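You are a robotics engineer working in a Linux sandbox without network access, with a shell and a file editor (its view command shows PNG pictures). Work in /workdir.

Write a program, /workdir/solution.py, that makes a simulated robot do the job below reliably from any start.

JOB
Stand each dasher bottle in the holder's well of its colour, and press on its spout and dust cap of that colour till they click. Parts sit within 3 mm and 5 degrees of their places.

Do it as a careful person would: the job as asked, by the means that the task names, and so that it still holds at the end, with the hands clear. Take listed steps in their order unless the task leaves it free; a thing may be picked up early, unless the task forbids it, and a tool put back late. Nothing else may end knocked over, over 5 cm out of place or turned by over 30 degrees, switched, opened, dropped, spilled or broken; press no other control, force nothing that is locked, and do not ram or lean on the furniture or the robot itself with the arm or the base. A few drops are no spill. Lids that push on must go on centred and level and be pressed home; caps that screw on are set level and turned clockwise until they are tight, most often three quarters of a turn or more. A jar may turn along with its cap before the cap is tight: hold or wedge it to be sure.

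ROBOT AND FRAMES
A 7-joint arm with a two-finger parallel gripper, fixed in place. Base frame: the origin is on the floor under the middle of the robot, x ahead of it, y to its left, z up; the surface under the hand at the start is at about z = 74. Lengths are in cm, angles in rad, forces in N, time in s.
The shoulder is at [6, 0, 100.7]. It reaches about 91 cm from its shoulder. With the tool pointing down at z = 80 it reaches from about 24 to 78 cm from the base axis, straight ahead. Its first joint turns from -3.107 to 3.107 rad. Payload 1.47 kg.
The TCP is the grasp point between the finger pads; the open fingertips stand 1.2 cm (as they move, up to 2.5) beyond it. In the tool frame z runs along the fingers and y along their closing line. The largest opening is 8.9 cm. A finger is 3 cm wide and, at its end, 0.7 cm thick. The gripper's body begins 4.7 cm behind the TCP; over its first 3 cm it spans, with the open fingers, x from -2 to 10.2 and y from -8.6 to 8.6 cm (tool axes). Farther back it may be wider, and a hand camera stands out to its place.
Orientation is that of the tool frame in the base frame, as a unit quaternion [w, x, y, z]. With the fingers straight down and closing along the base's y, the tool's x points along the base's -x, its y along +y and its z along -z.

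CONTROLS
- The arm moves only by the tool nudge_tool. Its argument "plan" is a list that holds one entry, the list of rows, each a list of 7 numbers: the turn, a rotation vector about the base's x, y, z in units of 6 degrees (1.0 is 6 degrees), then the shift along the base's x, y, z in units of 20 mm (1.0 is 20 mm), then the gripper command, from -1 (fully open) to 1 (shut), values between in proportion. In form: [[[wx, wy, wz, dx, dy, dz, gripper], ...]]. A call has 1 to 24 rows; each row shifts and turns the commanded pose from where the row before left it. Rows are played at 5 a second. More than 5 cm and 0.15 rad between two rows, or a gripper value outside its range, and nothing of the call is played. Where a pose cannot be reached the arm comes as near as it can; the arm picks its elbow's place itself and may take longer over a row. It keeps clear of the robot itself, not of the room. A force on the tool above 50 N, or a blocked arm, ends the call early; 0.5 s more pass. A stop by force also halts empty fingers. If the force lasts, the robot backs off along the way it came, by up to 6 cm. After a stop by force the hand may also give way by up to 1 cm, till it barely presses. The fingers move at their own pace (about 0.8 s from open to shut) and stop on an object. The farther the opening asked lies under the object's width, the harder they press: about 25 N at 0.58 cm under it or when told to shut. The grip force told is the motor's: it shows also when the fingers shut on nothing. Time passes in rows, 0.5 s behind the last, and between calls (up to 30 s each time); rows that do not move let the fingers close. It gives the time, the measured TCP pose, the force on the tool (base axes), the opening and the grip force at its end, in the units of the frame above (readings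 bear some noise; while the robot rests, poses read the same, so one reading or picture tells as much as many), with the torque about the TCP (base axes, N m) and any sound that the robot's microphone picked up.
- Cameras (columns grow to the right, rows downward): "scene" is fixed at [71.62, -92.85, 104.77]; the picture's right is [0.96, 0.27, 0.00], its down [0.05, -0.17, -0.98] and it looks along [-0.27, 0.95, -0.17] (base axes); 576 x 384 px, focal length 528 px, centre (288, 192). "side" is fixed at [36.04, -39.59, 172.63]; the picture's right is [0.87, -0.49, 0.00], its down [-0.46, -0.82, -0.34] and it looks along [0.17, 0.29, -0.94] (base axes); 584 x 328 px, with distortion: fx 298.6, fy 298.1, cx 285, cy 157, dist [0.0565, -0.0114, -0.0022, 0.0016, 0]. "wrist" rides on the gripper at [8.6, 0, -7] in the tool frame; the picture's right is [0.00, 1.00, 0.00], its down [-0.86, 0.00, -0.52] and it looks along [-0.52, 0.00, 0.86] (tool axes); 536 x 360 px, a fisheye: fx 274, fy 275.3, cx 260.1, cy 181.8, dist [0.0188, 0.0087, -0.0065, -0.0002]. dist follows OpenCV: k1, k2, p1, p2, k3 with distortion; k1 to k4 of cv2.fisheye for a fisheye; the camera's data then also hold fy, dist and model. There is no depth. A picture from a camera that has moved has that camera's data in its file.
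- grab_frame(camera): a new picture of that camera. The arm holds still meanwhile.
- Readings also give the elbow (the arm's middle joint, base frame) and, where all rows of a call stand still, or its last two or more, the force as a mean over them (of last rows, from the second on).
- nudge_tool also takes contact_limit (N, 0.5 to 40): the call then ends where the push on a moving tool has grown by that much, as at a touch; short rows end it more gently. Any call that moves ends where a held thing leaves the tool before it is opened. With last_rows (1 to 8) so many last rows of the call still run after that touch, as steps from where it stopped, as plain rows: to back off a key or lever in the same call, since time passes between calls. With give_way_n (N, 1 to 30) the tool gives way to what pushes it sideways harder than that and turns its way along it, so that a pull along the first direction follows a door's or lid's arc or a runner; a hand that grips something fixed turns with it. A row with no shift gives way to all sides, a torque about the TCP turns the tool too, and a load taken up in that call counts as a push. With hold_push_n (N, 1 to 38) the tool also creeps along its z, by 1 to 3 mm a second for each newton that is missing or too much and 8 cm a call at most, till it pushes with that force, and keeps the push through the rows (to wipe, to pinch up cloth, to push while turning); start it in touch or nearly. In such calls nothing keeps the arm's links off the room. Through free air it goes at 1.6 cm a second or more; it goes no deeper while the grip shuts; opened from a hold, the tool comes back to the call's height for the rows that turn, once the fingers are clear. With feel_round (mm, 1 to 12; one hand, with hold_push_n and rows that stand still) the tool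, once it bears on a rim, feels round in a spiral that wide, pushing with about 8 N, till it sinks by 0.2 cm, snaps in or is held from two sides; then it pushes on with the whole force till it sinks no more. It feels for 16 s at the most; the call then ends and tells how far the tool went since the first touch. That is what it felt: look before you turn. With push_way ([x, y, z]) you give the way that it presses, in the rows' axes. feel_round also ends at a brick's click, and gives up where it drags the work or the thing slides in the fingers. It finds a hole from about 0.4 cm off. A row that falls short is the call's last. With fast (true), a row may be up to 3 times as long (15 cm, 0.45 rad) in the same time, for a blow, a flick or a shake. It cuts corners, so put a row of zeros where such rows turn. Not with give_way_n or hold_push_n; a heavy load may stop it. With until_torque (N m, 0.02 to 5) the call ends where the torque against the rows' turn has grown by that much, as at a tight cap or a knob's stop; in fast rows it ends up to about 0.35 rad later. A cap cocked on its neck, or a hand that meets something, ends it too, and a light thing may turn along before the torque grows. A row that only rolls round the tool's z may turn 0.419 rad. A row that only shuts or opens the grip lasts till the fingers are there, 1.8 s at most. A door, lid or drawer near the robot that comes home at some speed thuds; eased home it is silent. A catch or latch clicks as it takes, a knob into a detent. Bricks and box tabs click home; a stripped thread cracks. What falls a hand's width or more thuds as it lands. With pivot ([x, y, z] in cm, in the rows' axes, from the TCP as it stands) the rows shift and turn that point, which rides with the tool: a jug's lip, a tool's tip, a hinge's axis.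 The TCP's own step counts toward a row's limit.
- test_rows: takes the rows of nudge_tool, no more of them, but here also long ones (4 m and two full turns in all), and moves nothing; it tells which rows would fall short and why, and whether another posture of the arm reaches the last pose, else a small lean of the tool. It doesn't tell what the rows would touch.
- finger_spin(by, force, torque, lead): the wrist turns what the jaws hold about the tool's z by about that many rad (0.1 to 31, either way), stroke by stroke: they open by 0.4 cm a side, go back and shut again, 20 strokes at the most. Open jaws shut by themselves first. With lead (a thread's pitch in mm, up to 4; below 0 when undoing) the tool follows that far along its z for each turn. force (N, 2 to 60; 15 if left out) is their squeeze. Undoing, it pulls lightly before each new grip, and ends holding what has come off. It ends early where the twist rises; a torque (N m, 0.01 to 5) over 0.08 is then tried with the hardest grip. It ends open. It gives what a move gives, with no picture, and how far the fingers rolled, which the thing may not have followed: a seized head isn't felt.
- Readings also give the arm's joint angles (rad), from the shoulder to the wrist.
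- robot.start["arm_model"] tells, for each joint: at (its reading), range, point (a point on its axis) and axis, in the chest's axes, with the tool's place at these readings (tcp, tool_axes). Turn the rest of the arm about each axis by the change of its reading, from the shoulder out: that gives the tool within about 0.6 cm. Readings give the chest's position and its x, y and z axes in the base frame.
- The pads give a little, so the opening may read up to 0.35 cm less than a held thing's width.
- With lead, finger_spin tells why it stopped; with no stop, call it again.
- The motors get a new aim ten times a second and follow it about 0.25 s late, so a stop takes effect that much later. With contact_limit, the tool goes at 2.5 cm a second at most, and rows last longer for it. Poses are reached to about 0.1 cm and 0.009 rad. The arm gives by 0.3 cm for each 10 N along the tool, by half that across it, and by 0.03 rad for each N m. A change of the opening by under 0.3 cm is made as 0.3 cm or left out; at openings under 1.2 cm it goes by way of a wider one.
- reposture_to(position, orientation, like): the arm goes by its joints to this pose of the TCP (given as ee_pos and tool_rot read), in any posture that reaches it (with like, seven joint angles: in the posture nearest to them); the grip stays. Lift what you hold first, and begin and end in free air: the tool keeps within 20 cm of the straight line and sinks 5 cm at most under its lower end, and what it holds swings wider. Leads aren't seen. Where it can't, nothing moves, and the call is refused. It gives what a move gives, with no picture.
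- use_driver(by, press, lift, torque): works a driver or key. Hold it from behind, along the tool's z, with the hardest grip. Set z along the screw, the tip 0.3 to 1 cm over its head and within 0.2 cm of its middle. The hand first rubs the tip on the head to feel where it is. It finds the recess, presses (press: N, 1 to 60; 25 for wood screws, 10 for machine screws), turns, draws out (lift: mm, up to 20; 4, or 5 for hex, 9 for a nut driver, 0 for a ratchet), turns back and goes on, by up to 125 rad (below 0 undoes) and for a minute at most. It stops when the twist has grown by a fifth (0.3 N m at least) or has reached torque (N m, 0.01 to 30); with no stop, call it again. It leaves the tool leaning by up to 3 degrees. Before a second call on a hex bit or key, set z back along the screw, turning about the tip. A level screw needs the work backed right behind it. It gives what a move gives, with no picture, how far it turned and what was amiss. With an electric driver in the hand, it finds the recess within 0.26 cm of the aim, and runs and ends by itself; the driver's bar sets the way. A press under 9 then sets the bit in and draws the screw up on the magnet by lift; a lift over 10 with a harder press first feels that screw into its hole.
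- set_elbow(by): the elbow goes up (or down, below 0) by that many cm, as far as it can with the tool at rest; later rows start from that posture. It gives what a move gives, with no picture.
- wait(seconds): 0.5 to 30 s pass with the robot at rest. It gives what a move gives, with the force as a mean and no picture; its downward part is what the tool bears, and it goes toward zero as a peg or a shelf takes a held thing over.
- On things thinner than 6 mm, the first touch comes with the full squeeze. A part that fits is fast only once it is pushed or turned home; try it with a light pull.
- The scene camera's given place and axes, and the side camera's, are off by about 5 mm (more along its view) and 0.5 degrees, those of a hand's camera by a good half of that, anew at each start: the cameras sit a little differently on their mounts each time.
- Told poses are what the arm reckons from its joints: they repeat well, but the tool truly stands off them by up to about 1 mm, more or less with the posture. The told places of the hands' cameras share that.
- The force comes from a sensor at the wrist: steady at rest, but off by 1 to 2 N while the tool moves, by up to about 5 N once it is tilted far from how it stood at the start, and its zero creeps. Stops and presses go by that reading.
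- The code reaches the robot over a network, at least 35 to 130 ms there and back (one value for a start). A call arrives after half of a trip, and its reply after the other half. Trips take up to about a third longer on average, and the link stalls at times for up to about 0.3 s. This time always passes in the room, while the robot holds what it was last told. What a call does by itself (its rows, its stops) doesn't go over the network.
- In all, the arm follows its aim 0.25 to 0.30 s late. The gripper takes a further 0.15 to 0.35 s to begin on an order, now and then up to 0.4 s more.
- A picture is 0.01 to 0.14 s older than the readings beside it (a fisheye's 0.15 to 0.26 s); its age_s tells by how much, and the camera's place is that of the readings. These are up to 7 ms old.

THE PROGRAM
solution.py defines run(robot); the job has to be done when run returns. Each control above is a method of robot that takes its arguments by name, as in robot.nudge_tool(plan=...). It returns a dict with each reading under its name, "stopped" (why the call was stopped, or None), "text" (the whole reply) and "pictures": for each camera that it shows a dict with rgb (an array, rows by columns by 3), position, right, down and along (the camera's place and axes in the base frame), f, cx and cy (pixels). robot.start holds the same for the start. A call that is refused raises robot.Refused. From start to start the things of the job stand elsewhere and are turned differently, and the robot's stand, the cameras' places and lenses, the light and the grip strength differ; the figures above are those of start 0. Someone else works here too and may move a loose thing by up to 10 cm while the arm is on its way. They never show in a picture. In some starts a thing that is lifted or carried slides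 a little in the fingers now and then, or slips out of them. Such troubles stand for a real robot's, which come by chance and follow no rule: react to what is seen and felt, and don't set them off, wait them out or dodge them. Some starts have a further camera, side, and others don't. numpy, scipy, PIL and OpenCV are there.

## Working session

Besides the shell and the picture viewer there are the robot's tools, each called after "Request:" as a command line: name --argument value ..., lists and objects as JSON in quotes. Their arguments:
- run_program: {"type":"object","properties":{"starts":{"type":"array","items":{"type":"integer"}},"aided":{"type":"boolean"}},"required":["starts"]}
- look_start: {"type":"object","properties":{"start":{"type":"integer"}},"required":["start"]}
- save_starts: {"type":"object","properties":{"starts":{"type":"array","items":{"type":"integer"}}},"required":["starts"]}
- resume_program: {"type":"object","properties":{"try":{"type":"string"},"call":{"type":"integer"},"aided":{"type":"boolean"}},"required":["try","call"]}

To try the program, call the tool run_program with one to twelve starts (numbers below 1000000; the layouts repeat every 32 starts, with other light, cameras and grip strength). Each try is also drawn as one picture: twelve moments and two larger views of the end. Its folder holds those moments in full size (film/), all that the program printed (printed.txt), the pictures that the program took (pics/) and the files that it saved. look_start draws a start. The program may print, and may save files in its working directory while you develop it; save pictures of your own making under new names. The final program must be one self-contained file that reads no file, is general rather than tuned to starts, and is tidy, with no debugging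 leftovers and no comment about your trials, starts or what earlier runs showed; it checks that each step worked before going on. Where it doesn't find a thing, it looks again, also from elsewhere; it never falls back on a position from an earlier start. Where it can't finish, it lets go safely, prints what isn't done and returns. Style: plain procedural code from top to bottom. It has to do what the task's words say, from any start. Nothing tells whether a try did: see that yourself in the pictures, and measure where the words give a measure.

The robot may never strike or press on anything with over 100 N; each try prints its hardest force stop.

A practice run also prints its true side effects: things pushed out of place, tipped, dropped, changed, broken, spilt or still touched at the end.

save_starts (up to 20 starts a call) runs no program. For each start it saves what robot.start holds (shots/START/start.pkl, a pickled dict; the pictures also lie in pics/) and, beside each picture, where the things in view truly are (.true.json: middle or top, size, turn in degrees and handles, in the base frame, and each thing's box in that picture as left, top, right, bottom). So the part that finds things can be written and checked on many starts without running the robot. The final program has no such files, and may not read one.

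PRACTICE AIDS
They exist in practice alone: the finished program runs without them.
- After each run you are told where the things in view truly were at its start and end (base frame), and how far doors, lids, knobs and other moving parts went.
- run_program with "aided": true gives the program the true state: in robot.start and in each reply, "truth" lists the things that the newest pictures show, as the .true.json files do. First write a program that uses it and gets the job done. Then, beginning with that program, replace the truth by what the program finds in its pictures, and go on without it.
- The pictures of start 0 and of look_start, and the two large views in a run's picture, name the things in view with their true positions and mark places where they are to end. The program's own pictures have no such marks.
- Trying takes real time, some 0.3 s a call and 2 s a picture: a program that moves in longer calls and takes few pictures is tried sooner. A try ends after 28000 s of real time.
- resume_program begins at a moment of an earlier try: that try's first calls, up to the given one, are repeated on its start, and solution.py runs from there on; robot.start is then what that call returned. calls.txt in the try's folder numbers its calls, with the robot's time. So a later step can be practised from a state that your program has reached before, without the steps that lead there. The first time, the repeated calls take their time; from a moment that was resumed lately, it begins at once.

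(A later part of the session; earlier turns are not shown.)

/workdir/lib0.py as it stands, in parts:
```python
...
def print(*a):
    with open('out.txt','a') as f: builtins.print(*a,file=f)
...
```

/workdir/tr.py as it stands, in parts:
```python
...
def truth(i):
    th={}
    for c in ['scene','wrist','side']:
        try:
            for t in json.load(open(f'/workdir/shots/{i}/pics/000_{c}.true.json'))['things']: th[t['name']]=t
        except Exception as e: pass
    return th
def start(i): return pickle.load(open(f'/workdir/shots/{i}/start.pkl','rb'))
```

View /workdir/v/a.png

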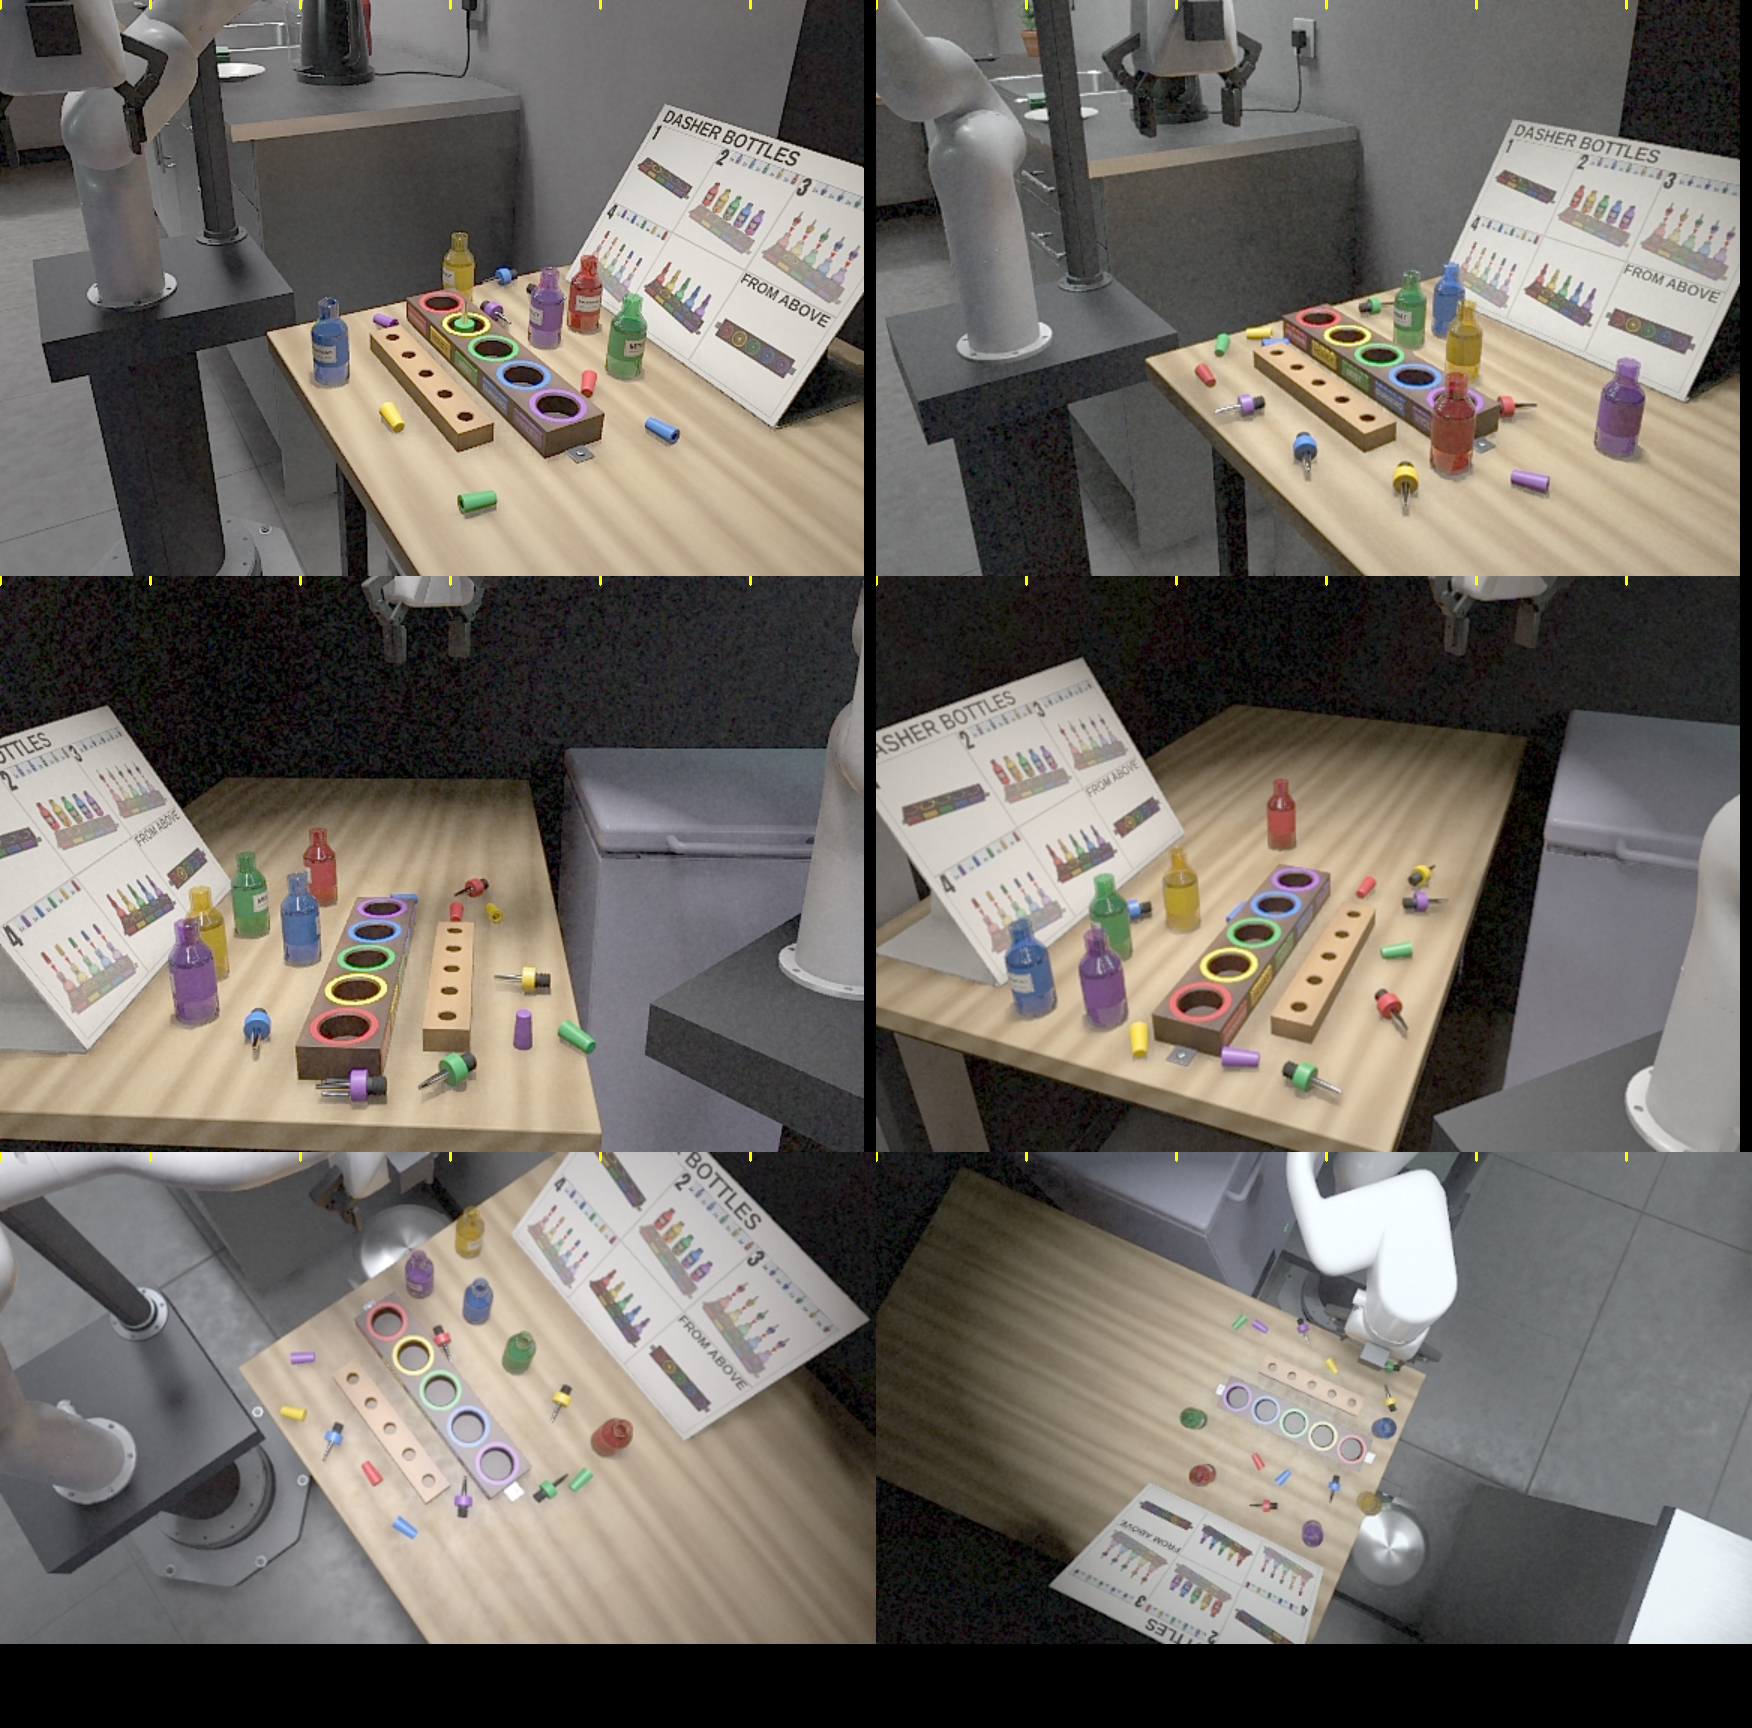

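```bash
cd /workdir && ls && cat lib0.py && cat vis1.py
```

```text
ba0.py
cam0.py
e1.py
e2.py
e3.py
e4.py
k0.py
lib0.py
mont.py
pics
runs
shots
show.sh
solution.py
start0
tr.py
up.py
v
vis1.py
import numpy as np, time, pickle, cv2
from scipy.spatial.transform import Rotation as Rot
np.set_printoptions(precision=2,suppress=True,linewidth=160)
SHOULDER=np.array([6.0,0,100.7])
UPPER=np.array([5.25,0,29.3]); FORE=np.array([-7.75,0,34.25]); HAND=np.array([-7.6,0,24.69])
FLIP=np.diag([-1.,-1,1])
LO=np.array([-3.054,-2.024,-3.054,-0.052,-3.054,-1.658,-3.054]); HI=np.array([3.054,2.059,3.054,3.159,3.054,3.106,3.054])
def rz(a):
    a=np.asarray(a,float);c,s,o=np.cos(a),np.sin(a),np.zeros_like(a)
    return np.stack([c,-s,o,s,c,o,o,o,o+1],-1).reshape(a.shape+(3,3))
def ry(a):
    a=np.asarray(a,float);c,s,o=np.cos(a),np.sin(a),np.zeros_like(a)
    return np.stack([c,o,s,o,o+1,o,-s,o,c],-1).reshape(a.shape+(3,3))
def fk(q):
    q=np.asarray(q,float)
    R=rz(q[...,0])@ry(q[...,1])@rz(q[...,2]); E=SHOULDER+R@UPPER
    R=R@ry(q[...,3]); W=E+R@FORE
    R=R@rz(q[...,4])@ry(q[...,5]); P=W+R@HAND
    return P,R@rz(q[...,6])@FLIP,E,W
def wrap(a): return (a+np.pi)%(2*np.pi)-np.pi
def postures(p,R,q7):
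    R6=R@FLIP@rz(-q7); d=p-R6@HAND-SHOULDER
    a,b=np.linalg.norm(UPPER),np.linalg.norm(FORE)
    c=((d*d).sum(-1)-a*a-b*b)/(2*a*b)
    q4=np.arctan2(UPPER[0],UPPER[2])-np.arctan2(FORE[0],FORE[2])+np.arccos(np.clip(c,-1,1))
    v=ry(-q4)@UPPER+FORE
    u=np.einsum('...ji,...j->...i',R6,d)
    s=-u[...,1]/v[...,0]
    ok=(abs(c)<1)&(abs(s)<1)
    out=[]
    for q5 in (np.arcsin(np.clip(s,-1,1)),wrap(np.pi-np.arcsin(np.clip(s,-1,1)))):
        q6=wrap(np.arctan2(v[...,0]*np.cos(q5),v[...,2])-np.arctan2(u[...,0],u[...,2]))
        M=R6@ry(-q6)@rz(-q5)@ry(-q4)
        for sg in (1,-1):
            out.append(np.stack([np.arctan2(sg*M[...,1,2],sg*M[...,0,2]),sg*np.arccos(np.clip(M[...,2,2],-1,1)),np.arctan2(sg*M[...,2,1],-sg*M[...,2,0]),q4,q5,q6,q7],-1))
    return np.concatenate(out)[np.tile(ok,4)]
def ik(p,R,near=None):
    q=postures(np.asarray(p,float),R,np.linspace(-2.95,2.95,1181))
    q=q[((q>LO+0.1)&(q<HI-0.1)).all(1)]
    if not len(q): return None
    cost=q[:,2]**2+0.2*q[:,4]**2+0.02*q[:,6]**2
    return q[cost.argmin()]
def pose(r):
    w,x,y,z=r['tool_rot']
    return np.array(r['ee_pos'],float), Rot.from_quat([x,y,z,w]).as_matrix()
def quat(R):
    x,y,z,w=Rot.from_matrix(R).as_quat(); return [w,x,y,z]
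def tool(yaw,tilt=0.0):
    "camera side towards yaw; tilt>0: fingers point towards yaw"
    return rz(np.radians(yaw))@ry(-np.radians(tilt))@np.diag([1.,-1,-1])
CAM=np.array([8.6,0,-7.])
S={}
import builtins
def print(*a):
    with open('out.txt','a') as f: builtins.print(*a,file=f)
def wait(t=0.5):
    r=note(S['robot'].wait(seconds=t)); print('WAIT',brief(r)); return r
def tr(n): 
    t=S['truth'].get(n); print('  TRUTH',n,t and (t['centre'],t['tilt'])); return t
def brief(r):
    return ' '.join(f"{k}={r[k]}" for k in r if k not in('text','truth','pictures','chest position','chest axes','elbow','joint angles',"joints allow a turn about the tool's z of") and r[k] is not None)
def note(r):
    S['r']=r
    if 'truth' in r: S['truth']={t['name']:t for t in r['truth']}
    return r
def init(robot):
    S.update(robot=robot,g=-1,log=[]); note(robot.start); S['cmd']=pose(robot.start)
    S['g']=float(np.clip(1-2*robot.start['opening']/8.88,-1,1))
def go(p,R,g=None,step=3,quiet=False,**kw):
    if g is not None: S['g']=g
    p0,R0=S['cmd']
    d=np.array(p)-p0; w=Rot.from_matrix(R@R0.T).as_rotvec()
    n=int(max(1,np.ceil(np.linalg.norm(d)/step),np.ceil(np.linalg.norm(w)/0.14)))
    row=list(w/n/np.radians(6))+list(d/n/2)+[S['g']]
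    while n>0:
        k=min(n,24); n-=k
        r=note(S['robot'].nudge_tool(plan=[[row]*k],**kw))
        if r['stopped']: break
    S['cmd']=pose(r) if r['stopped'] else (np.array(p,float),R)
    if not quiet: print('GO',np.round(p,2),brief(r))
    return r
def rows(rs,**kw):
    r=note(S['robot'].nudge_tool(plan=[[list(map(float,x)) for x in rs]],**kw)); S['g']=rs[-1][6]
    print('ROWS',kw,brief(r))
    if kw: S['cmd']=pose(r)
    return r
def grip(width):
    return rows([[0,0,0,0,0,0,float(np.clip(1-2*width/8.88,-1,1))]])
def jump(p,R,quiet=False):
    q=ik(p,R)
    if q is None: print('NO IK',p); return None
    t=time.time()
    try: r=note(S['robot'].reposture_to(position=list(map(float,p)),orientation=quat(R),like=list(q)))
    except S['robot'].Refused as e:
        print('REFUSED',p,q,e); return None
    S['cmd']=(np.array(p,float),R)
    if not quiet: print('JUMP',np.round(p,2),q,'real',round(time.time()-t,1),brief(r))
    return r
def shot(tag='',cam='wrist'):
    r=S['robot'].grab_frame(camera=cam)
    if 'truth' in r: S['truth']={t['name']:t for t in r['truth']}
    S['log'].append(dict(tag=tag,cam=cam,pic=r['pictures'][cam],truth=r.get('truth'),read={k:v for k,v in S['r'].items() if k not in('pictures','truth')}))
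    return r['pictures'][cam]
def save(): pickle.dump(S['log'],open('log.pkl','wb'))

def tipz(w): return -3+np.sqrt(30.25-(w/2-0.9)**2)
def pick_lying(kind,col,c,yaw,al,hc,c0):
    name=col+(' spout' if kind=='spout' else ' dust cap')
    b,a=lying(kind,c,np.radians(yaw))
    w={'spout':2.6,'cap':1.6}[kind]
    def gp(b,a):
        R=tool(np.degrees(np.arctan2(a[1],a[0])),-al)
        corner=b+hc*a; corner[2]=74.2
        return corner-R@[1.5,0,tipz(w)],R
    p,R=gp(b,a); grip(w+1.6)
    jump(p+[0,0,18],R); go(p-R[:,2]*5,R); wait()
    b,a,s=fit(kind,COLOURS.index(col),b,a,[prepare(shot('hover'),c0)],ON_TABLE,reaches=(10,6,3,2,1.5)); print('FIT',b,a,s)
    p,R=gp(b,a)
    go(p-R[:,2]*1.5,R); go(p,R,step=0.5,contact_limit=5); wait(); shot('open')
    grip(0); wait(); shot('shut'); tr(name)
    go(p+[0,0,22],R); wait(); shot('lifted'); tr(name)
    return R.T@(b-p),R.T@a
def upright(bh,ah,az):
    tilt=90-np.degrees(np.arctan2(-ah[2],ah[0]))
    return tool(az,tilt)
import numpy as np, cv2
from scipy.spatial.transform import Rotation as Rot
UP=np.array([0,0,1.0])
TABLE=74.0
COLOURS=['red','yellow','green','blue','purple']
GREY=5
SHAPES={'cap':[(0,3.6,0.95,0.68,True)],
 'spout':[(1.6,3.0,1.3,1.3,True),(0,1.6,0.78,0.8,False),(3.0,6.1,0.3,0.17,False)],
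 'bottle':[(0,7.0,2.2,2.2,True),(7.0,8.6,2.2,1.17,True),(8.6,10.5,1.17,1.17,True)]}
def unit(v): return v/(np.linalg.norm(v,axis=-1,keepdims=True)+1e-12)
def ramp(x,a,b): return np.clip((x-a)/(b-a),0,1)
def project(pic,P):
    d=(np.asarray(P,float)-pic['position'])@pic['axes']
    r=np.hypot(d[...,0],d[...,1])+1e-9; t=np.minimum(np.arctan2(r,d[...,2]),1.5); t2=t*t; k=pic['dist']
    s=t*(1+t2*(k[0]+t2*(k[1]+t2*(k[2]+t2*k[3]))))/r
    return np.stack([pic['cx']+pic['f']*d[...,0]*s,pic['cy']+pic['fy']*d[...,1]*s],-1)
def sample(im,uv):
    uv=uv.astype(np.float32)
    return cv2.remap(im,uv.reshape(-1,uv.shape[-2],2),None,cv2.INTER_LINEAR).reshape(uv.shape[:-1]+im.shape[2:])
def colour_maps(rgb):
    im=cv2.GaussianBlur(rgb.astype(np.float32)/255,(0,0),0.7)
    h,s,v=cv2.split(cv2.cvtColor(im,cv2.COLOR_RGB2HSV))
    wood=(h>18)&(h<48)&(s>0.22)&(s<0.65)&(v>0.3)
    warm=im[...,0]-im[...,2]
    wh,ws,wc=[np.median(a[wood]) for a in (h,s,warm)] if wood.sum()>2000 else (32,0.42,0.28)
    lit=ramp(s*v,0.03,0.07)
    red=(h+180)%360-180
    maps=[ramp(red,0.65*wh,0.25*wh)*ramp(red,-30,-18)*ramp(s,0.2,0.4),
          ramp((np.minimum(h-wh,20))/12+(s-ws-0.13)/0.3,0.45,1.15)*ramp(h,85,70)*ramp(h-wh,-4,0)*ramp(s,0.15,0.3),
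          ramp(h,65,100)*ramp(h,175,160)*ramp(s,0.12,0.3),
          ramp(h,185,200)*ramp(h,250,238)*ramp(s,0.15,0.35),
          ramp(h,245,260)*ramp(h,340,320)*ramp(s,0.17,0.35)]
    maps=[m*lit for m in maps]
    maps.append(-0.8*np.log(im[...,0]+0.05))
    return [m.astype(np.float32) for m in maps]
def outline(kind,base,axis,pic):
    "points of the silhouette, their outward normals in the picture, and whether each is coloured"
    e1=unit(np.cross(axis,base-pic['position']+1e-6)); e2=np.cross(e1,axis)
    ring=lambda a: np.cos(a)[:,None]*e1+np.sin(a)[:,None]*e2
    out,hulls=[],[]
    for h0,h1,r0,r1,tint in SHAPES[kind]:
        slope=(r1-r0)/(h1-h0); eye=pic['position']-base-h0*axis
        e=ring(np.linspace(0,2*np.pi,int(16+12*r0),endpoint=False))
        lim=r0+slope*(eye@axis); front=e@eye>lim
        ends=[base+h0*axis+r0*e,base+h1*axis+r1*e]
        keep=[front!=(eye@axis<0),front!=(eye@axis>h1-h0)]
        P=[c[k] for c,k in zip(ends,keep)]; T=[np.cross(axis,e[k]) for k in keep]
        side=np.hypot(eye@e1,eye@e2)
        if abs(lim)<side:
            t=np.linspace(0.1,0.9,int(2+3*(h1-h0)))[:,None]
            for s in ring(np.arctan2(eye@e2,eye@e1)+np.array([1,-1])*np.arccos(lim/side)):
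                P.append(base+(h0+t*(h1-h0))*axis+(r0+t*(r1-r0))*s); T.append(0*t+axis+slope*s)
        P,T=np.concatenate(P),np.concatenate(T)
        uv=project(pic,P); n=unit(project(pic,P+0.01*T)-uv)[:,::-1]*[1,-1]
        n*=np.sign(((uv-project(pic,base+(h0+h1)/2*axis))*n).sum(1))[:,None]
        hulls.append(cv2.convexHull(project(pic,np.concatenate(ends)).astype(np.float32)))
        out.append((P,uv,n,tint))
    res=[]
    for i,(P,uv,n,tint) in enumerate(out):
        others=[h for j,h in enumerate(hulls) if j!=i and SHAPES[kind][j][4]]
        k=np.array([all(cv2.pointPolygonTest(h,tuple(map(float,q)),False)<0 for h in others) for q in uv+n*0.7],bool)
        res.append((P[k],n[k],np.full(k.sum(),tint)))
    return [np.concatenate(a) for a in zip(*res)]
def edges(im,uv,n,reach):
    "offset along n of the nearest strong fall in im, and the size of that fall"
    t=np.arange(-reach-1.5,reach+1.6,0.5)
    v=sample(im,uv[:,None]+n[:,None]*t[:,None])
    fall=v[:,:-4]-v[:,4:]; t=t[2:-2]
    j=(fall*np.exp(-0.5*(t/(reach+0.5))**2)).argmax(1)
    top=fall[np.arange(len(j)),j]
    w=np.clip(fall-0.5*top[:,None],0,None)*(abs(t-t[j,None])<=2)
    return (w@t)/(w.sum(1)+1e-9),top
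def fit(kind,colour,base,axis,pics,sigma,frame=np.eye(3),reaches=(5,3,2,1.5)):
    mid=sum(SHAPES[kind][0][:2])/2
    base0,axis0=base,axis; x=np.zeros(6); sigma=np.asarray(sigma,float)
    for reach in reaches:
      for rep in range(2):
        J,r,w,n_all=[],[],[],0
        pivot=base+mid*axis
        for pic in pics:
            P,n,tint=outline(kind,base,axis,pic); uv=project(pic,P)
            seen=sample(pic['clear'],uv[None])[0]>0.99
            off,top=np.where(tint,edges(pic['maps'][colour],uv,n,reach),edges(pic['maps'][GREY],uv,n,reach))
            moves=[frame[:,k]+0*P for k in range(3)]+[np.cross(frame[:,k],P-pivot) for k in range(3)]
            J.append(np.stack([((project(pic,P+0.01*m)-uv)*n).sum(1)*100 for m in moves],1)[seen])
            r.append(off[seen]); w.append((ramp(top,0.1,0.5)*np.where(tint,1,0.7))[seen])
        J,r,w=map(np.concatenate,(J,r,w)); d=np.zeros(6)
        for _ in range(4):
            k=w/(1+((r-J@d)/(0.4*reach))**2)**2
            d=np.linalg.solve(J.T@(J*k[:,None])+np.diag(sigma**-2),J.T@(k*r)-x*sigma**-2)
        x=x+d
        axis=Rot.from_rotvec(frame@x[3:]).apply(axis0); base=base0+mid*axis0+frame@x[:3]-mid*axis
    score=(w*np.exp(-0.5*((r-J@d)/0.9)**2)).sum()/(len(w)+5)
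    return base,axis,score
def prepare(pic,c=np.zeros(6)):
    A=np.stack([pic['right'],pic['down'],pic['along']],1); u,_,vt=np.linalg.svd(A); A=u@vt
    return dict(pic,position=pic['position']+A@c[:3],axes=A@Rot.from_rotvec(c[3:]).as_matrix(),maps=colour_maps(pic['rgb']),clear=np.pad(np.ones(np.array(pic['rgb'].shape[:2])-8,np.float32),4))
def lying(kind,centre,yaw):
    pitch={'cap':-0.072,'spout':0.0}[kind]
    axis=np.array([np.cos(yaw)*np.cos(pitch),np.sin(yaw)*np.cos(pitch),np.sin(pitch)])
    mid=sum(SHAPES[kind][0][:2])/2
    return np.array([centre[0],centre[1],TABLE+{'cap':0.82,'spout':1.3}[kind]])-mid*axis,axis
ON_TABLE=[1,1,0.001,0.0001,0.0001,0.5]
def best_lying(kind,colour,centre,pics,n=8):
    return max((fit(kind,colour,*lying(kind,centre,y),pics,ON_TABLE) for y in np.arange(n)*2*np.pi/n),key=lambda f:f[2])
def draw(pic,kind,base,axis,half=None,z=4):
    P,n,t=outline(kind,base,axis,pic); uv=project(pic,P)
    c=((uv.max(0)+uv.min(0))/2).astype(int); half=half or int(np.ptp(uv,axis=0).max()*0.65+4)
    z=150/half
    M=np.array([[z,0,150-c[0]*z],[0,z,150-c[1]*z]])
    im=cv2.warpAffine(pic['rgb'][:,:,::-1].copy(),M,(300,300),flags=cv2.INTER_CUBIC)
    for q,k in zip(uv,t): cv2.circle(im,tuple((M@[*q,1]).round().astype(int)),1,(255,255,255) if k else (0,255,255),-1)
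    return im
```

```bash
cd /workdir && cat cam0.py ba0.py tr.py mont.py show.sh; cat e4.py; ls runs runs/004_start0 shots/0
```

```text
import numpy as np, cv2, pickle
def project(pic,P):
    d=np.asarray(P,float)-pic['position']
    x,y,z=d@pic['right'],d@pic['down'],d@pic['along']
    k=pic.get('dist'); fy=pic.get('fy',pic['f'])
    if pic.get('model')=='fisheye':
        r=np.hypot(x,y)+1e-9; t=np.minimum(np.arctan2(r,z),1.5); t2=t*t
        s=t*(1+t2*(k[0]+t2*(k[1]+t2*(k[2]+t2*k[3]))))/r
        x,y=x*s,y*s
    else:
        x,y=x/z,y/z
        if k is not None:
            r2=x*x+y*y; s=1+k[0]*r2+k[1]*r2*r2+k[4]*r2**3
            x,y=x*s+2*k[2]*x*y+k[3]*(r2+2*x*x),y*s+k[2]*(r2+2*y*y)+2*k[3]*x*y
    return np.stack([pic['cx']+pic['f']*x,pic['cy']+fy*y],-1)
def ortho(pic,o,u,v,ur,vr,res):
    a=np.arange(ur[0],ur[1],res);b=np.arange(vr[0],vr[1],res)
    P=np.asarray(o)+a[None,:,None]*np.asarray(u)+b[:,None,None]*np.asarray(v)
    m=project(pic,P).astype(np.float32)
    return cv2.remap(pic['rgb'][:,:,::-1].copy(),m[...,0],m[...,1],cv2.INTER_CUBIC)
def grid(im,ur,vr,res,step=5):
    for a in range(int(np.ceil(ur[0]/step))*step,int(ur[1])+1,step):
        x=int((a-ur[0])/res); cv2.line(im,(x,0),(x,im.shape[0]),(255,255,255),1); cv2.putText(im,str(a),(x+2,12),0,0.4,(0,255,255))
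    for a in range(int(np.ceil(vr[0]/step))*step,int(vr[1])+1,step):
        y=int((a-vr[0])/res); cv2.line(im,(0,y),(im.shape[1],y),(255,255,255),1); cv2.putText(im,str(a),(2,y-2),0,0.4,(0,255,255))
    return im
def load(run): return pickle.load(open(f'/workdir/runs/{run}/log.pkl','rb'))
from cam0 import *
from scipy.optimize import least_squares
from scipy.spatial.transform import Rotation as Rot
np.set_printoptions(precision=3,suppress=True,linewidth=170)
def adj(pic,c):
    A=np.stack([pic['right'],pic['down'],pic['along']],1)
    u,_,vt=np.linalg.svd(A);A=u@vt
    B=A@Rot.from_rotvec(c[3:6]).as_matrix()
    return dict(pic,position=pic['position']+A@c[:3],right=B[:,0],down=B[:,1],along=B[:,2])
def samp(im,uv): return cv2.remap(im,uv[...,0].astype(np.float32),uv[...,1].astype(np.float32),cv2.INTER_LINEAR)
ph=np.linspace(0,2*np.pi,32,endpoint=False)
I,K,PH=[a.ravel() for a in np.meshgrid(np.arange(5)-2,[0,1],ph,indexing='ij')]
def pts(x,dr=0):
    r=np.where(K==0,x[5],x[6])+dr
    return np.stack([x[0]+I*x[4]*np.cos(x[3])+r*np.cos(PH),x[1]+I*x[4]*np.sin(x[3])+r*np.sin(PH),x[2]+0*PH],1)
def fit(pics,x,verbose=False):
  for it,W in enumerate((4,3,2,1.5,1.5)):
    obs=[]
    for pic in pics:
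        p=adj(pic,x[7:13]); uv=project(p,pts(x))
        x2=x.copy()
        n=project(p,pts(x,0.1))-uv; sc=np.linalg.norm(n,axis=1)*10; n/=np.linalg.norm(n,axis=1)[:,None]
        V=cv2.GaussianBlur(pic['rgb'].max(2).astype(np.float32),(0,0),0.6)
        t=np.arange(-W,W+.01,0.25)
        pr=samp(V,uv[:,None]+n[:,None]*t[None,:,None])
        g=np.gradient(pr,axis=1)*np.where(K==0,1,-1)[:,None]*4
        j=g.argmax(1); m=g.max(1)
        w=np.clip(g-0.6*m[:,None],0,None); off=(w*t).sum(1)/(w.sum(1)+1e-9)
        ok=(m>12)&(j>0)&(j<len(t)-1)&(sc>3)&(uv[:,0]>5)&(uv[:,0]<530)&(uv[:,1]>5)&(uv[:,1]<355)
        obs.append((ok,(uv+n*off[:,None])[ok],n[ok]))
    def res(x,split=False):
        r=[((project(adj(pic,x[7:13]),pts(x)[ok])-q)*n).sum(1) for pic,(ok,q,n) in zip(pics,obs)]
        if split: return r
        return np.concatenate(r+[x[7:10]/0.5,x[10:13]/0.01])
    x=least_squares(res,x,loss='cauchy',f_scale=0.5,x_scale='jac').x
  if verbose: print([(len(r),round(float(np.median(abs(r))),2)) for r in res(x,True) if len(r)])
  return x
if __name__=='__main__':
  for run,b,yaw in (('004_start0',[46.8,-7.6],-45),('004_start1',[32.7,34.8],-45),('004_start3',[48.5,27.7],0),('004_start4',[32.7,34.8],-45)):
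    L=load(run); a=np.radians(yaw)
    x=np.array([b[0]-8.85*np.sin(a),b[1]+8.85*np.cos(a),77.8,a,6.8,2.45,3.1,0,0,0,0,0,0])
    for sel in (slice(0,7),slice(0,11)):
        y=fit([l['pic'] for l in L[sel]],x,True); print(run,y[:7],y[7:10],np.degrees(y[10:]),y[:2]-x[:2])
import json,pickle
def truth(i):
    th={}
    for c in ['scene','wrist','side']:
        try:
            for t in json.load(open(f'/workdir/shots/{i}/pics/000_{c}.true.json'))['things']: th[t['name']]=t
        except Exception as e: pass
    return th
def start(i): return pickle.load(open(f'/workdir/shots/{i}/start.pkl','rb'))
import sys,cv2,numpy as np
def mont(files,cols,out,scale=1.0,labels=None):
    ims=[cv2.imread(f) if isinstance(f,str) else f for f in files]
    h=max(i.shape[0] for i in ims); w=max(i.shape[1] for i in ims)
    rows=(len(ims)+cols-1)//cols
    M=np.zeros((rows*h,cols*w,3),np.uint8)
    for k,i in enumerate(ims):
        i=i.copy()
        if labels: cv2.putText(i,str(labels[k]),(5,18),0,0.6,(0,255,255),2)
        M[k//cols*h:k//cols*h+i.shape[0],k%cols*w:k%cols*w+i.shape[1]]=i
    if scale!=1: M=cv2.resize(M,None,fx=scale,fy=scale,interpolation=cv2.INTER_CUBIC if scale>1 else cv2.INTER_AREA)
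    cv2.imwrite(out,M)
if __name__=='__main__':
    mont(sys.argv[4:],int(sys.argv[2]),sys.argv[1],float(sys.argv[3]),[f.split('/')[-1][:-4] for f in sys.argv[4:]])
d=${1:-$(ls -d /workdir/runs/* | tail -1)}
sed -e 's/wrist_force/F/; s/ft_torque/T/; s/finger_force/ff/; s/tool_rot=[^]]*]//; s/ee_pos=//; s/time=[0-9.]* //; s/mean force=[^]]*]//; s/the commanded pose now lies on the row.s line, as far along as the tool got//; s/the force on the tool changed by as much as was asked/CONTACT/' $d/out.txt | grep -v '^WAIT'
def run(robot):
    init(robot)
    c0=np.array([-0.22,-0.14,0.2,*np.radians([0.05,0.5,0.22])])
    T=dict(S['truth'])
    p,R=pose(robot.start)
    go([p[0],p[1],114],R)
    b=np.array(T['red dasher bottle']['centre'])
    R=tool(45); grip(5)
    jump([b[0],b[1],100],R); go([b[0],b[1],85.0],R); grip(0); go([b[0],b[1],98],R)
    w=np.array([53.37,-1.0,0])-13.6*np.array([.7071,-.7071,0])
    go(w+[0,0,98],R); go(w+[0,0,89.5],R); go(w+[0.0,0,85.5],R,step=0.5,contact_limit=4); grip(5); go(w+[0,0,100],R)
    shot('placed'); t=tr('red dasher bottle'); w=np.array([*t['centre'][:2],0])
    bh,ah=pick_lying('spout','red',[54.5+0.57,-22.1-0.48],140,30,3.7,c0)
    R=upright(bh,ah,45); print(bh,ah,R@ah)
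    jump(w+[0,0,100]-R@bh,R); go(w+[0,0,86.5]-R@bh,R); wait(); shot('over'); shot('over','scene'); tr('red spout')
    def probe(w,z0,z1,name,offs):
        for d,o in offs:
            v=unit(R[:,d]*[1,1,0])*o
            go(w+v+[0,0,z0]-R@bh,R,quiet=True); t0=S['truth']; shot(); a=np.array(S['truth'][name]['centre'])-S['truth']['red dasher bottle']['centre']
            r=go(w+v+[0,0,z1]-R@bh,R,step=0.2,contact_limit=4,quiet=True)
            p,_=pose(r); shot()
            print('PROBE',d,o,'true off',a[:2],'base z',round((p+R@bh)[2],2),r['wrist_force'],S['truth'][name]['centre'],S['truth'][name]['tilt'],S['truth']['red dasher bottle']['centre'],S['truth']['red dasher bottle']['tilt'],r.get('heard'))
            go(w+v+[0,0,z0]-R@bh,R,quiet=True)
            if o>0.15:
                go(w+[0,0,z0]-R@bh,R,quiet=True)
    probe(w,86.0,84.4,'red spout',[(2,0.15),(2,-0.15),(1,0.15),(1,-0.15),(2,0.25),(2,-0.25),(1,0.25),(1,-0.25),(2,0.35),(1,0.35),(2,-0.45),(1,-0.45)])
    shot(); w=np.array([*S['truth']['red dasher bottle']['centre'][:2],0])
    go(w+[0,0,85.7]-R@bh,R)
    go(w+[0,0,83]-R@bh,R,step=0.2,contact_limit=4); go(w+[0,0,83]-R@bh,R,step=0.1,contact_limit=12)
    wait(); shot('pressed'); shot('pressed','scene'); tr('red spout'); tr('red dasher bottle')
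    grip(4.2); p,R=S['cmd']; go(p-4*R[:,2],R); wait(); shot('left'); t=tr('red spout'); tr('red dasher bottle')
    go(p-4*R[:,2]+[0,0,12],R)
    bh,ah=pick_lying('cap','red',[51.5,-26.7],88,30,2.8,c0)
    R=upright(bh,ah,45); print(bh,ah,R@ah)
    w=np.array([*t['centre'][:2],0]); top=t['centre'][2]+3.05
    jump(w+[0,0,102]-R@bh,R); go(w+[0,0,top+1]-R@bh,R); wait(); shot('over'); shot('over','scene'); tr('red dust cap')
    probe(w,top+0.5,top-2.5,'red dust cap',[(2,0.15),(2,-0.15),(1,0.15),(1,-0.15),(2,0.25),(2,-0.25),(1,0.25),(1,-0.25),(2,0.35),(1,0.35),(2,-0.45),(1,-0.45)])
    shot(); w=np.array([*S['truth']['red dasher bottle']['centre'][:2],0])
    go(w+[0,0,top+0.5]-R@bh,R); go(w+[0,0,86]-R@bh,R,step=0.2,contact_limit=4); go(w+[0,0,86]-R@bh,R,step=0.1,contact_limit=12)
    wait(); shot('pressed'); shot('pressed','scene'); tr('red dust cap')
    grip(3.2); p,R=S['cmd']; go(p-4*R[:,2],R); wait(); shot('left'); tr('red dust cap'); tr('red spout')
    save()
runs:
003_start0
004_start0
004_start1
004_start3
004_start4
005_start0
006_start0
007_start0

runs/004_start0:
calls.txt
film
film.png
log.pkl
pics
printed.txt
solution.py

shots/0:
pics
start.pkl
```

View /workdir/start0/pics/000_scene.png

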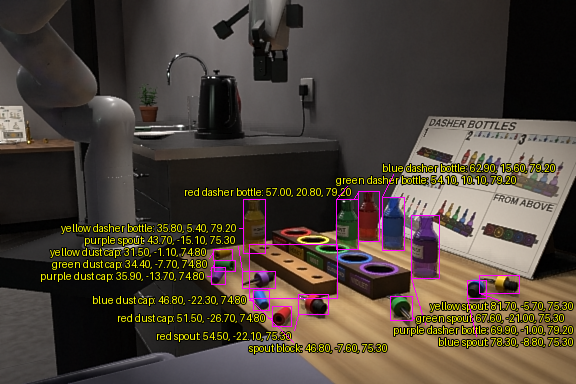

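```bash
cd /workdir && python3 -c "
from tr import *
import numpy as np
for i in range(20):
    t=truth(i); s=start(i)
    if i==0:
        for k,v in t.items(): print(k,v)
        print({k:(v if k not in('pictures','text','arm_model') else '..') for k,v in s.items()})
    print(i,list(s['pictures']),s['ee_pos'],s['chest position'],[ (k,np.round(t[k]['centre'],1).tolist(),t[k].get('turn')) for k in t if not any(c in k for c in ['red','yellow','green','blue','purple'])])
"; ls v | head -100
```

```text
red dasher bottle {'name': 'red dasher bottle', 'centre': [57.0, 20.8, 79.2], 'size': [4.4, 4.4, 10.5], 'yaw': 177.0, 'tilt': 0, 'foot_top_z': [74.0, 84.5], 'box': [248, 70, 262, 94]}
yellow dasher bottle {'name': 'yellow dasher bottle', 'centre': [35.8, 5.4, 79.2], 'size': [4.4, 4.4, 10.5], 'yaw': 53.0, 'tilt': 0, 'foot_top_z': [74.0, 84.5], 'box': [212, 132, 229, 153]}
green dasher bottle {'name': 'green dasher bottle', 'centre': [54.1, 10.1, 79.2], 'size': [4.4, 4.4, 10.5], 'yaw': -30.0, 'tilt': 0, 'foot_top_z': [74.0, 84.5], 'box': [255, 97, 268, 119]}
blue dasher bottle {'name': 'blue dasher bottle', 'centre': [62.9, 15.6, 79.2], 'size': [4.4, 4.4, 10.5], 'yaw': -136.0, 'tilt': 0, 'foot_top_z': [74.0, 84.5], 'box': [269, 74, 282, 98]}
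purple dasher bottle {'name': 'purple dasher bottle', 'centre': [69.9, -1.0, 79.2], 'size': [4.4, 4.4, 10.5], 'yaw': -55.0, 'tilt': 0, 'foot_top_z': [74.0, 84.5], 'box': [308, 102, 323, 124]}
red spout {'name': 'red spout', 'centre': [54.5, -22.1, 75.3], 'size': [2.6, 2.6, 6.1], 'yaw': -137.0, 'tilt': 91, 'foot_top_z': [73.7, 76.8], 'box': [299, 183, 318, 191]}
red dust cap {'name': 'red dust cap', 'centre': [51.5, -26.7, 74.8], 'size': [1.9, 1.9, 3.6], 'yaw': 88.0, 'tilt': 94, 'foot_top_z': [73.8, 75.9], 'box': [303, 198, 313, 210]}
yellow spout {'name': 'yellow spout', 'centre': [81.7, -5.7, 75.3], 'size': [2.6, 2.6, 6.1], 'yaw': -121.0, 'tilt': 91, 'foot_top_z': [73.4, 77.2], 'box': [340, 109, 358, 117]}
yellow dust cap {'name': 'yellow dust cap', 'centre': [31.5, -1.1, 74.8], 'size': [1.9, 1.9, 3.6], 'yaw': 70.0, 'tilt': 94, 'foot_top_z': [73.8, 75.9], 'box': [217, 162, 223, 173]}
green spout {'name': 'green spout', 'centre': [67.6, -21.0, 75.3], 'size': [2.6, 2.6, 6.1], 'yaw': -148.0, 'tilt': 91, 'foot_top_z': [73.7, 76.8], 'box': [331, 159, 347, 171]}
green dust cap {'name': 'green dust cap', 'centre': [34.4, -7.7, 74.8], 'size': [1.9, 1.9, 3.6], 'yaw': 170.0, 'tilt': 94, 'foot_top_z': [73.8, 75.9], 'box': [230, 175, 242, 183]}
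blue spout {'name': 'blue spout', 'centre': [78.3, -8.8, 75.3], 'size': [2.6, 2.6, 6.1], 'yaw': -8.0, 'tilt': 91, 'foot_top_z': [73.7, 76.8], 'box': [343, 116, 351, 132]}
blue dust cap {'name': 'blue dust cap', 'centre': [46.8, -22.3, 74.8], 'size': [1.9, 1.9, 3.6], 'yaw': -58.0, 'tilt': 94, 'foot_top_z': [73.8, 75.9], 'box': [282, 194, 294, 203]}
purple spout {'name': 'purple spout', 'centre': [43.7, -15.1, 75.3], 'size': [2.6, 2.6, 6.1], 'yaw': 154.0, 'tilt': 91, 'foot_top_z': [73.7, 76.8], 'box': [267, 175, 274, 194]}
purple dust cap {'name': 'purple dust cap', 'centre': [35.9, -13.7, 74.8], 'size': [1.9, 1.9, 3.6], 'yaw': -78.0, 'tilt': 94, 'foot_top_z': [73.8, 75.9], 'box': [241, 187, 252, 198]}
spout block {'name': 'spout block', 'centre': [46.8, -7.6, 75.3], 'size': [24.0, 4.5, 2.6], 'yaw': -45.0, 'tilt': 0, 'foot_top_z': [74.0, 76.6], 'box': [232, 146, 303, 178]}
{'stopped': None, 'text': '..', 'time': 0.0, 'ee_pos': [41.7, -0.68, 109.1], 'tool_rot': [0.0, 0.0, 1.0, -0.001], 'wrist_force': [0.0, 0.0, 0.0], 'ft_torque': [0.0, 0.0, 0.0], 'opening': 8.88, 'finger_force': 0.1, 'joint angles': [1.326, -0.819, -0.853, 2.037, -0.588, 1.695, -2.56], 'elbow': [5.2, -19.39, 123.2], 'chest position': [-0.02, -0.0, 100.7], 'chest axes': [[1.0, 0.0002, 0.0], [-0.0002, 1.0, 0.0], [0.0, 0.0, 1.0]], 'pictures': '..', 'arm_model': '..'}
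0 ['scene', 'wrist', 'side'] [41.7, -0.68, 109.1] [-0.02, -0.0, 100.7] [('spout block', [46.8, -7.6, 75.3], None)]
1 ['scene', 'wrist', 'side'] [44.35, 29.73, 103.89] [0.0, 0.0, 100.72] [('spout block', [32.7, 34.8, 75.3], None)]
2 ['scene', 'wrist', 'side'] [43.02, 25.66, 108.56] [0.01, 0.02, 100.72] [('spout block', [46.8, -0.6, 75.3], None)]
3 ['scene', 'wrist', 'side'] [46.04, -5.22, 107.67] [-0.0, 0.01, 100.71] []
4 ['scene', 'wrist', 'side'] [47.04, 25.18, 108.68] [-0.0, -0.0, 100.7] [('spout block', [32.7, 34.8, 75.3], None)]
5 ['scene', 'wrist', 'side'] [45.66, 7.82, 102.12] [-0.01, 0.0, 100.7] [('spout block', [48.5, 27.7, 75.3], None)]
6 ['scene', 'wrist', 'side'] [36.59, 13.89, 108.57] [-0.01, -0.01, 100.71] [('spout block', [42.7, 6.5, 75.3], None)]
7 ['scene', 'wrist', 'side'] [36.4, 16.23, 108.29] [0.01, -0.0, 100.7] [('spout block', [43.5, 27.7, 75.3], None)]
8 ['scene', 'wrist', 'side'] [46.0, 5.62, 106.49] [-0.0, 0.01, 100.7] [('spout block', [43.5, 27.7, 75.3], None)]
9 ['scene', 'wrist', 'side'] [44.23, -17.86, 101.57] [0.01, -0.0, 100.72] [('spout block', [43.3, -4.1, 75.3], None)]
10 ['scene', 'wrist', 'side'] [17.33, 46.15, 102.71] [0.01, -0.0, 100.7] [('spout block', [32.7, 27.7, 75.3], None)]
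11 ['scene', 'wrist', 'side'] [46.45, -2.52, 108.87] [0.0, 0.03, 100.71] [('spout block', [39.7, 20.7, 75.3], None)]
12 ['scene', 'wrist', 'side'] [13.21, 50.58, 107.94] [0.0, -0.02, 100.69] [('spout block', [28.5, 37.7, 75.3], None)]
13 ['scene', 'wrist', 'side'] [41.54, -20.4, 103.49] [0.01, 0.0, 100.69] [('spout block', [50.3, -4.1, 75.3], None)]
14 ['scene', 'wrist', 'side'] [24.69, 26.44, 107.45] [-0.0, 0.01, 100.71] []
15 ['scene', 'wrist', 'side'] [6.97, 45.02, 108.26] [-0.01, 0.01, 100.68] []
16 ['scene', 'wrist', 'side'] [46.0, 5.14, 100.34] [-0.01, 0.0, 100.7] [('spout block', [46.8, -7.6, 75.3], None)]
17 ['scene', 'wrist', 'side'] [3.13, 46.0, 100.12] [0.0, -0.01, 100.72] [('spout block', [32.7, 41.9, 75.3], None)]
18 ['scene', 'wrist', 'side'] [45.66, 13.08, 101.55] [0.0, -0.01, 100.7] [('spout block', [48.5, 22.7, 75.3], None)]
19 ['scene', 'wrist', 'side'] [38.25, 8.91, 104.71] [-0.01, 0.0, 100.7] [('spout block', [43.5, 27.7, 75.3], None)]
a.png
b.png
```

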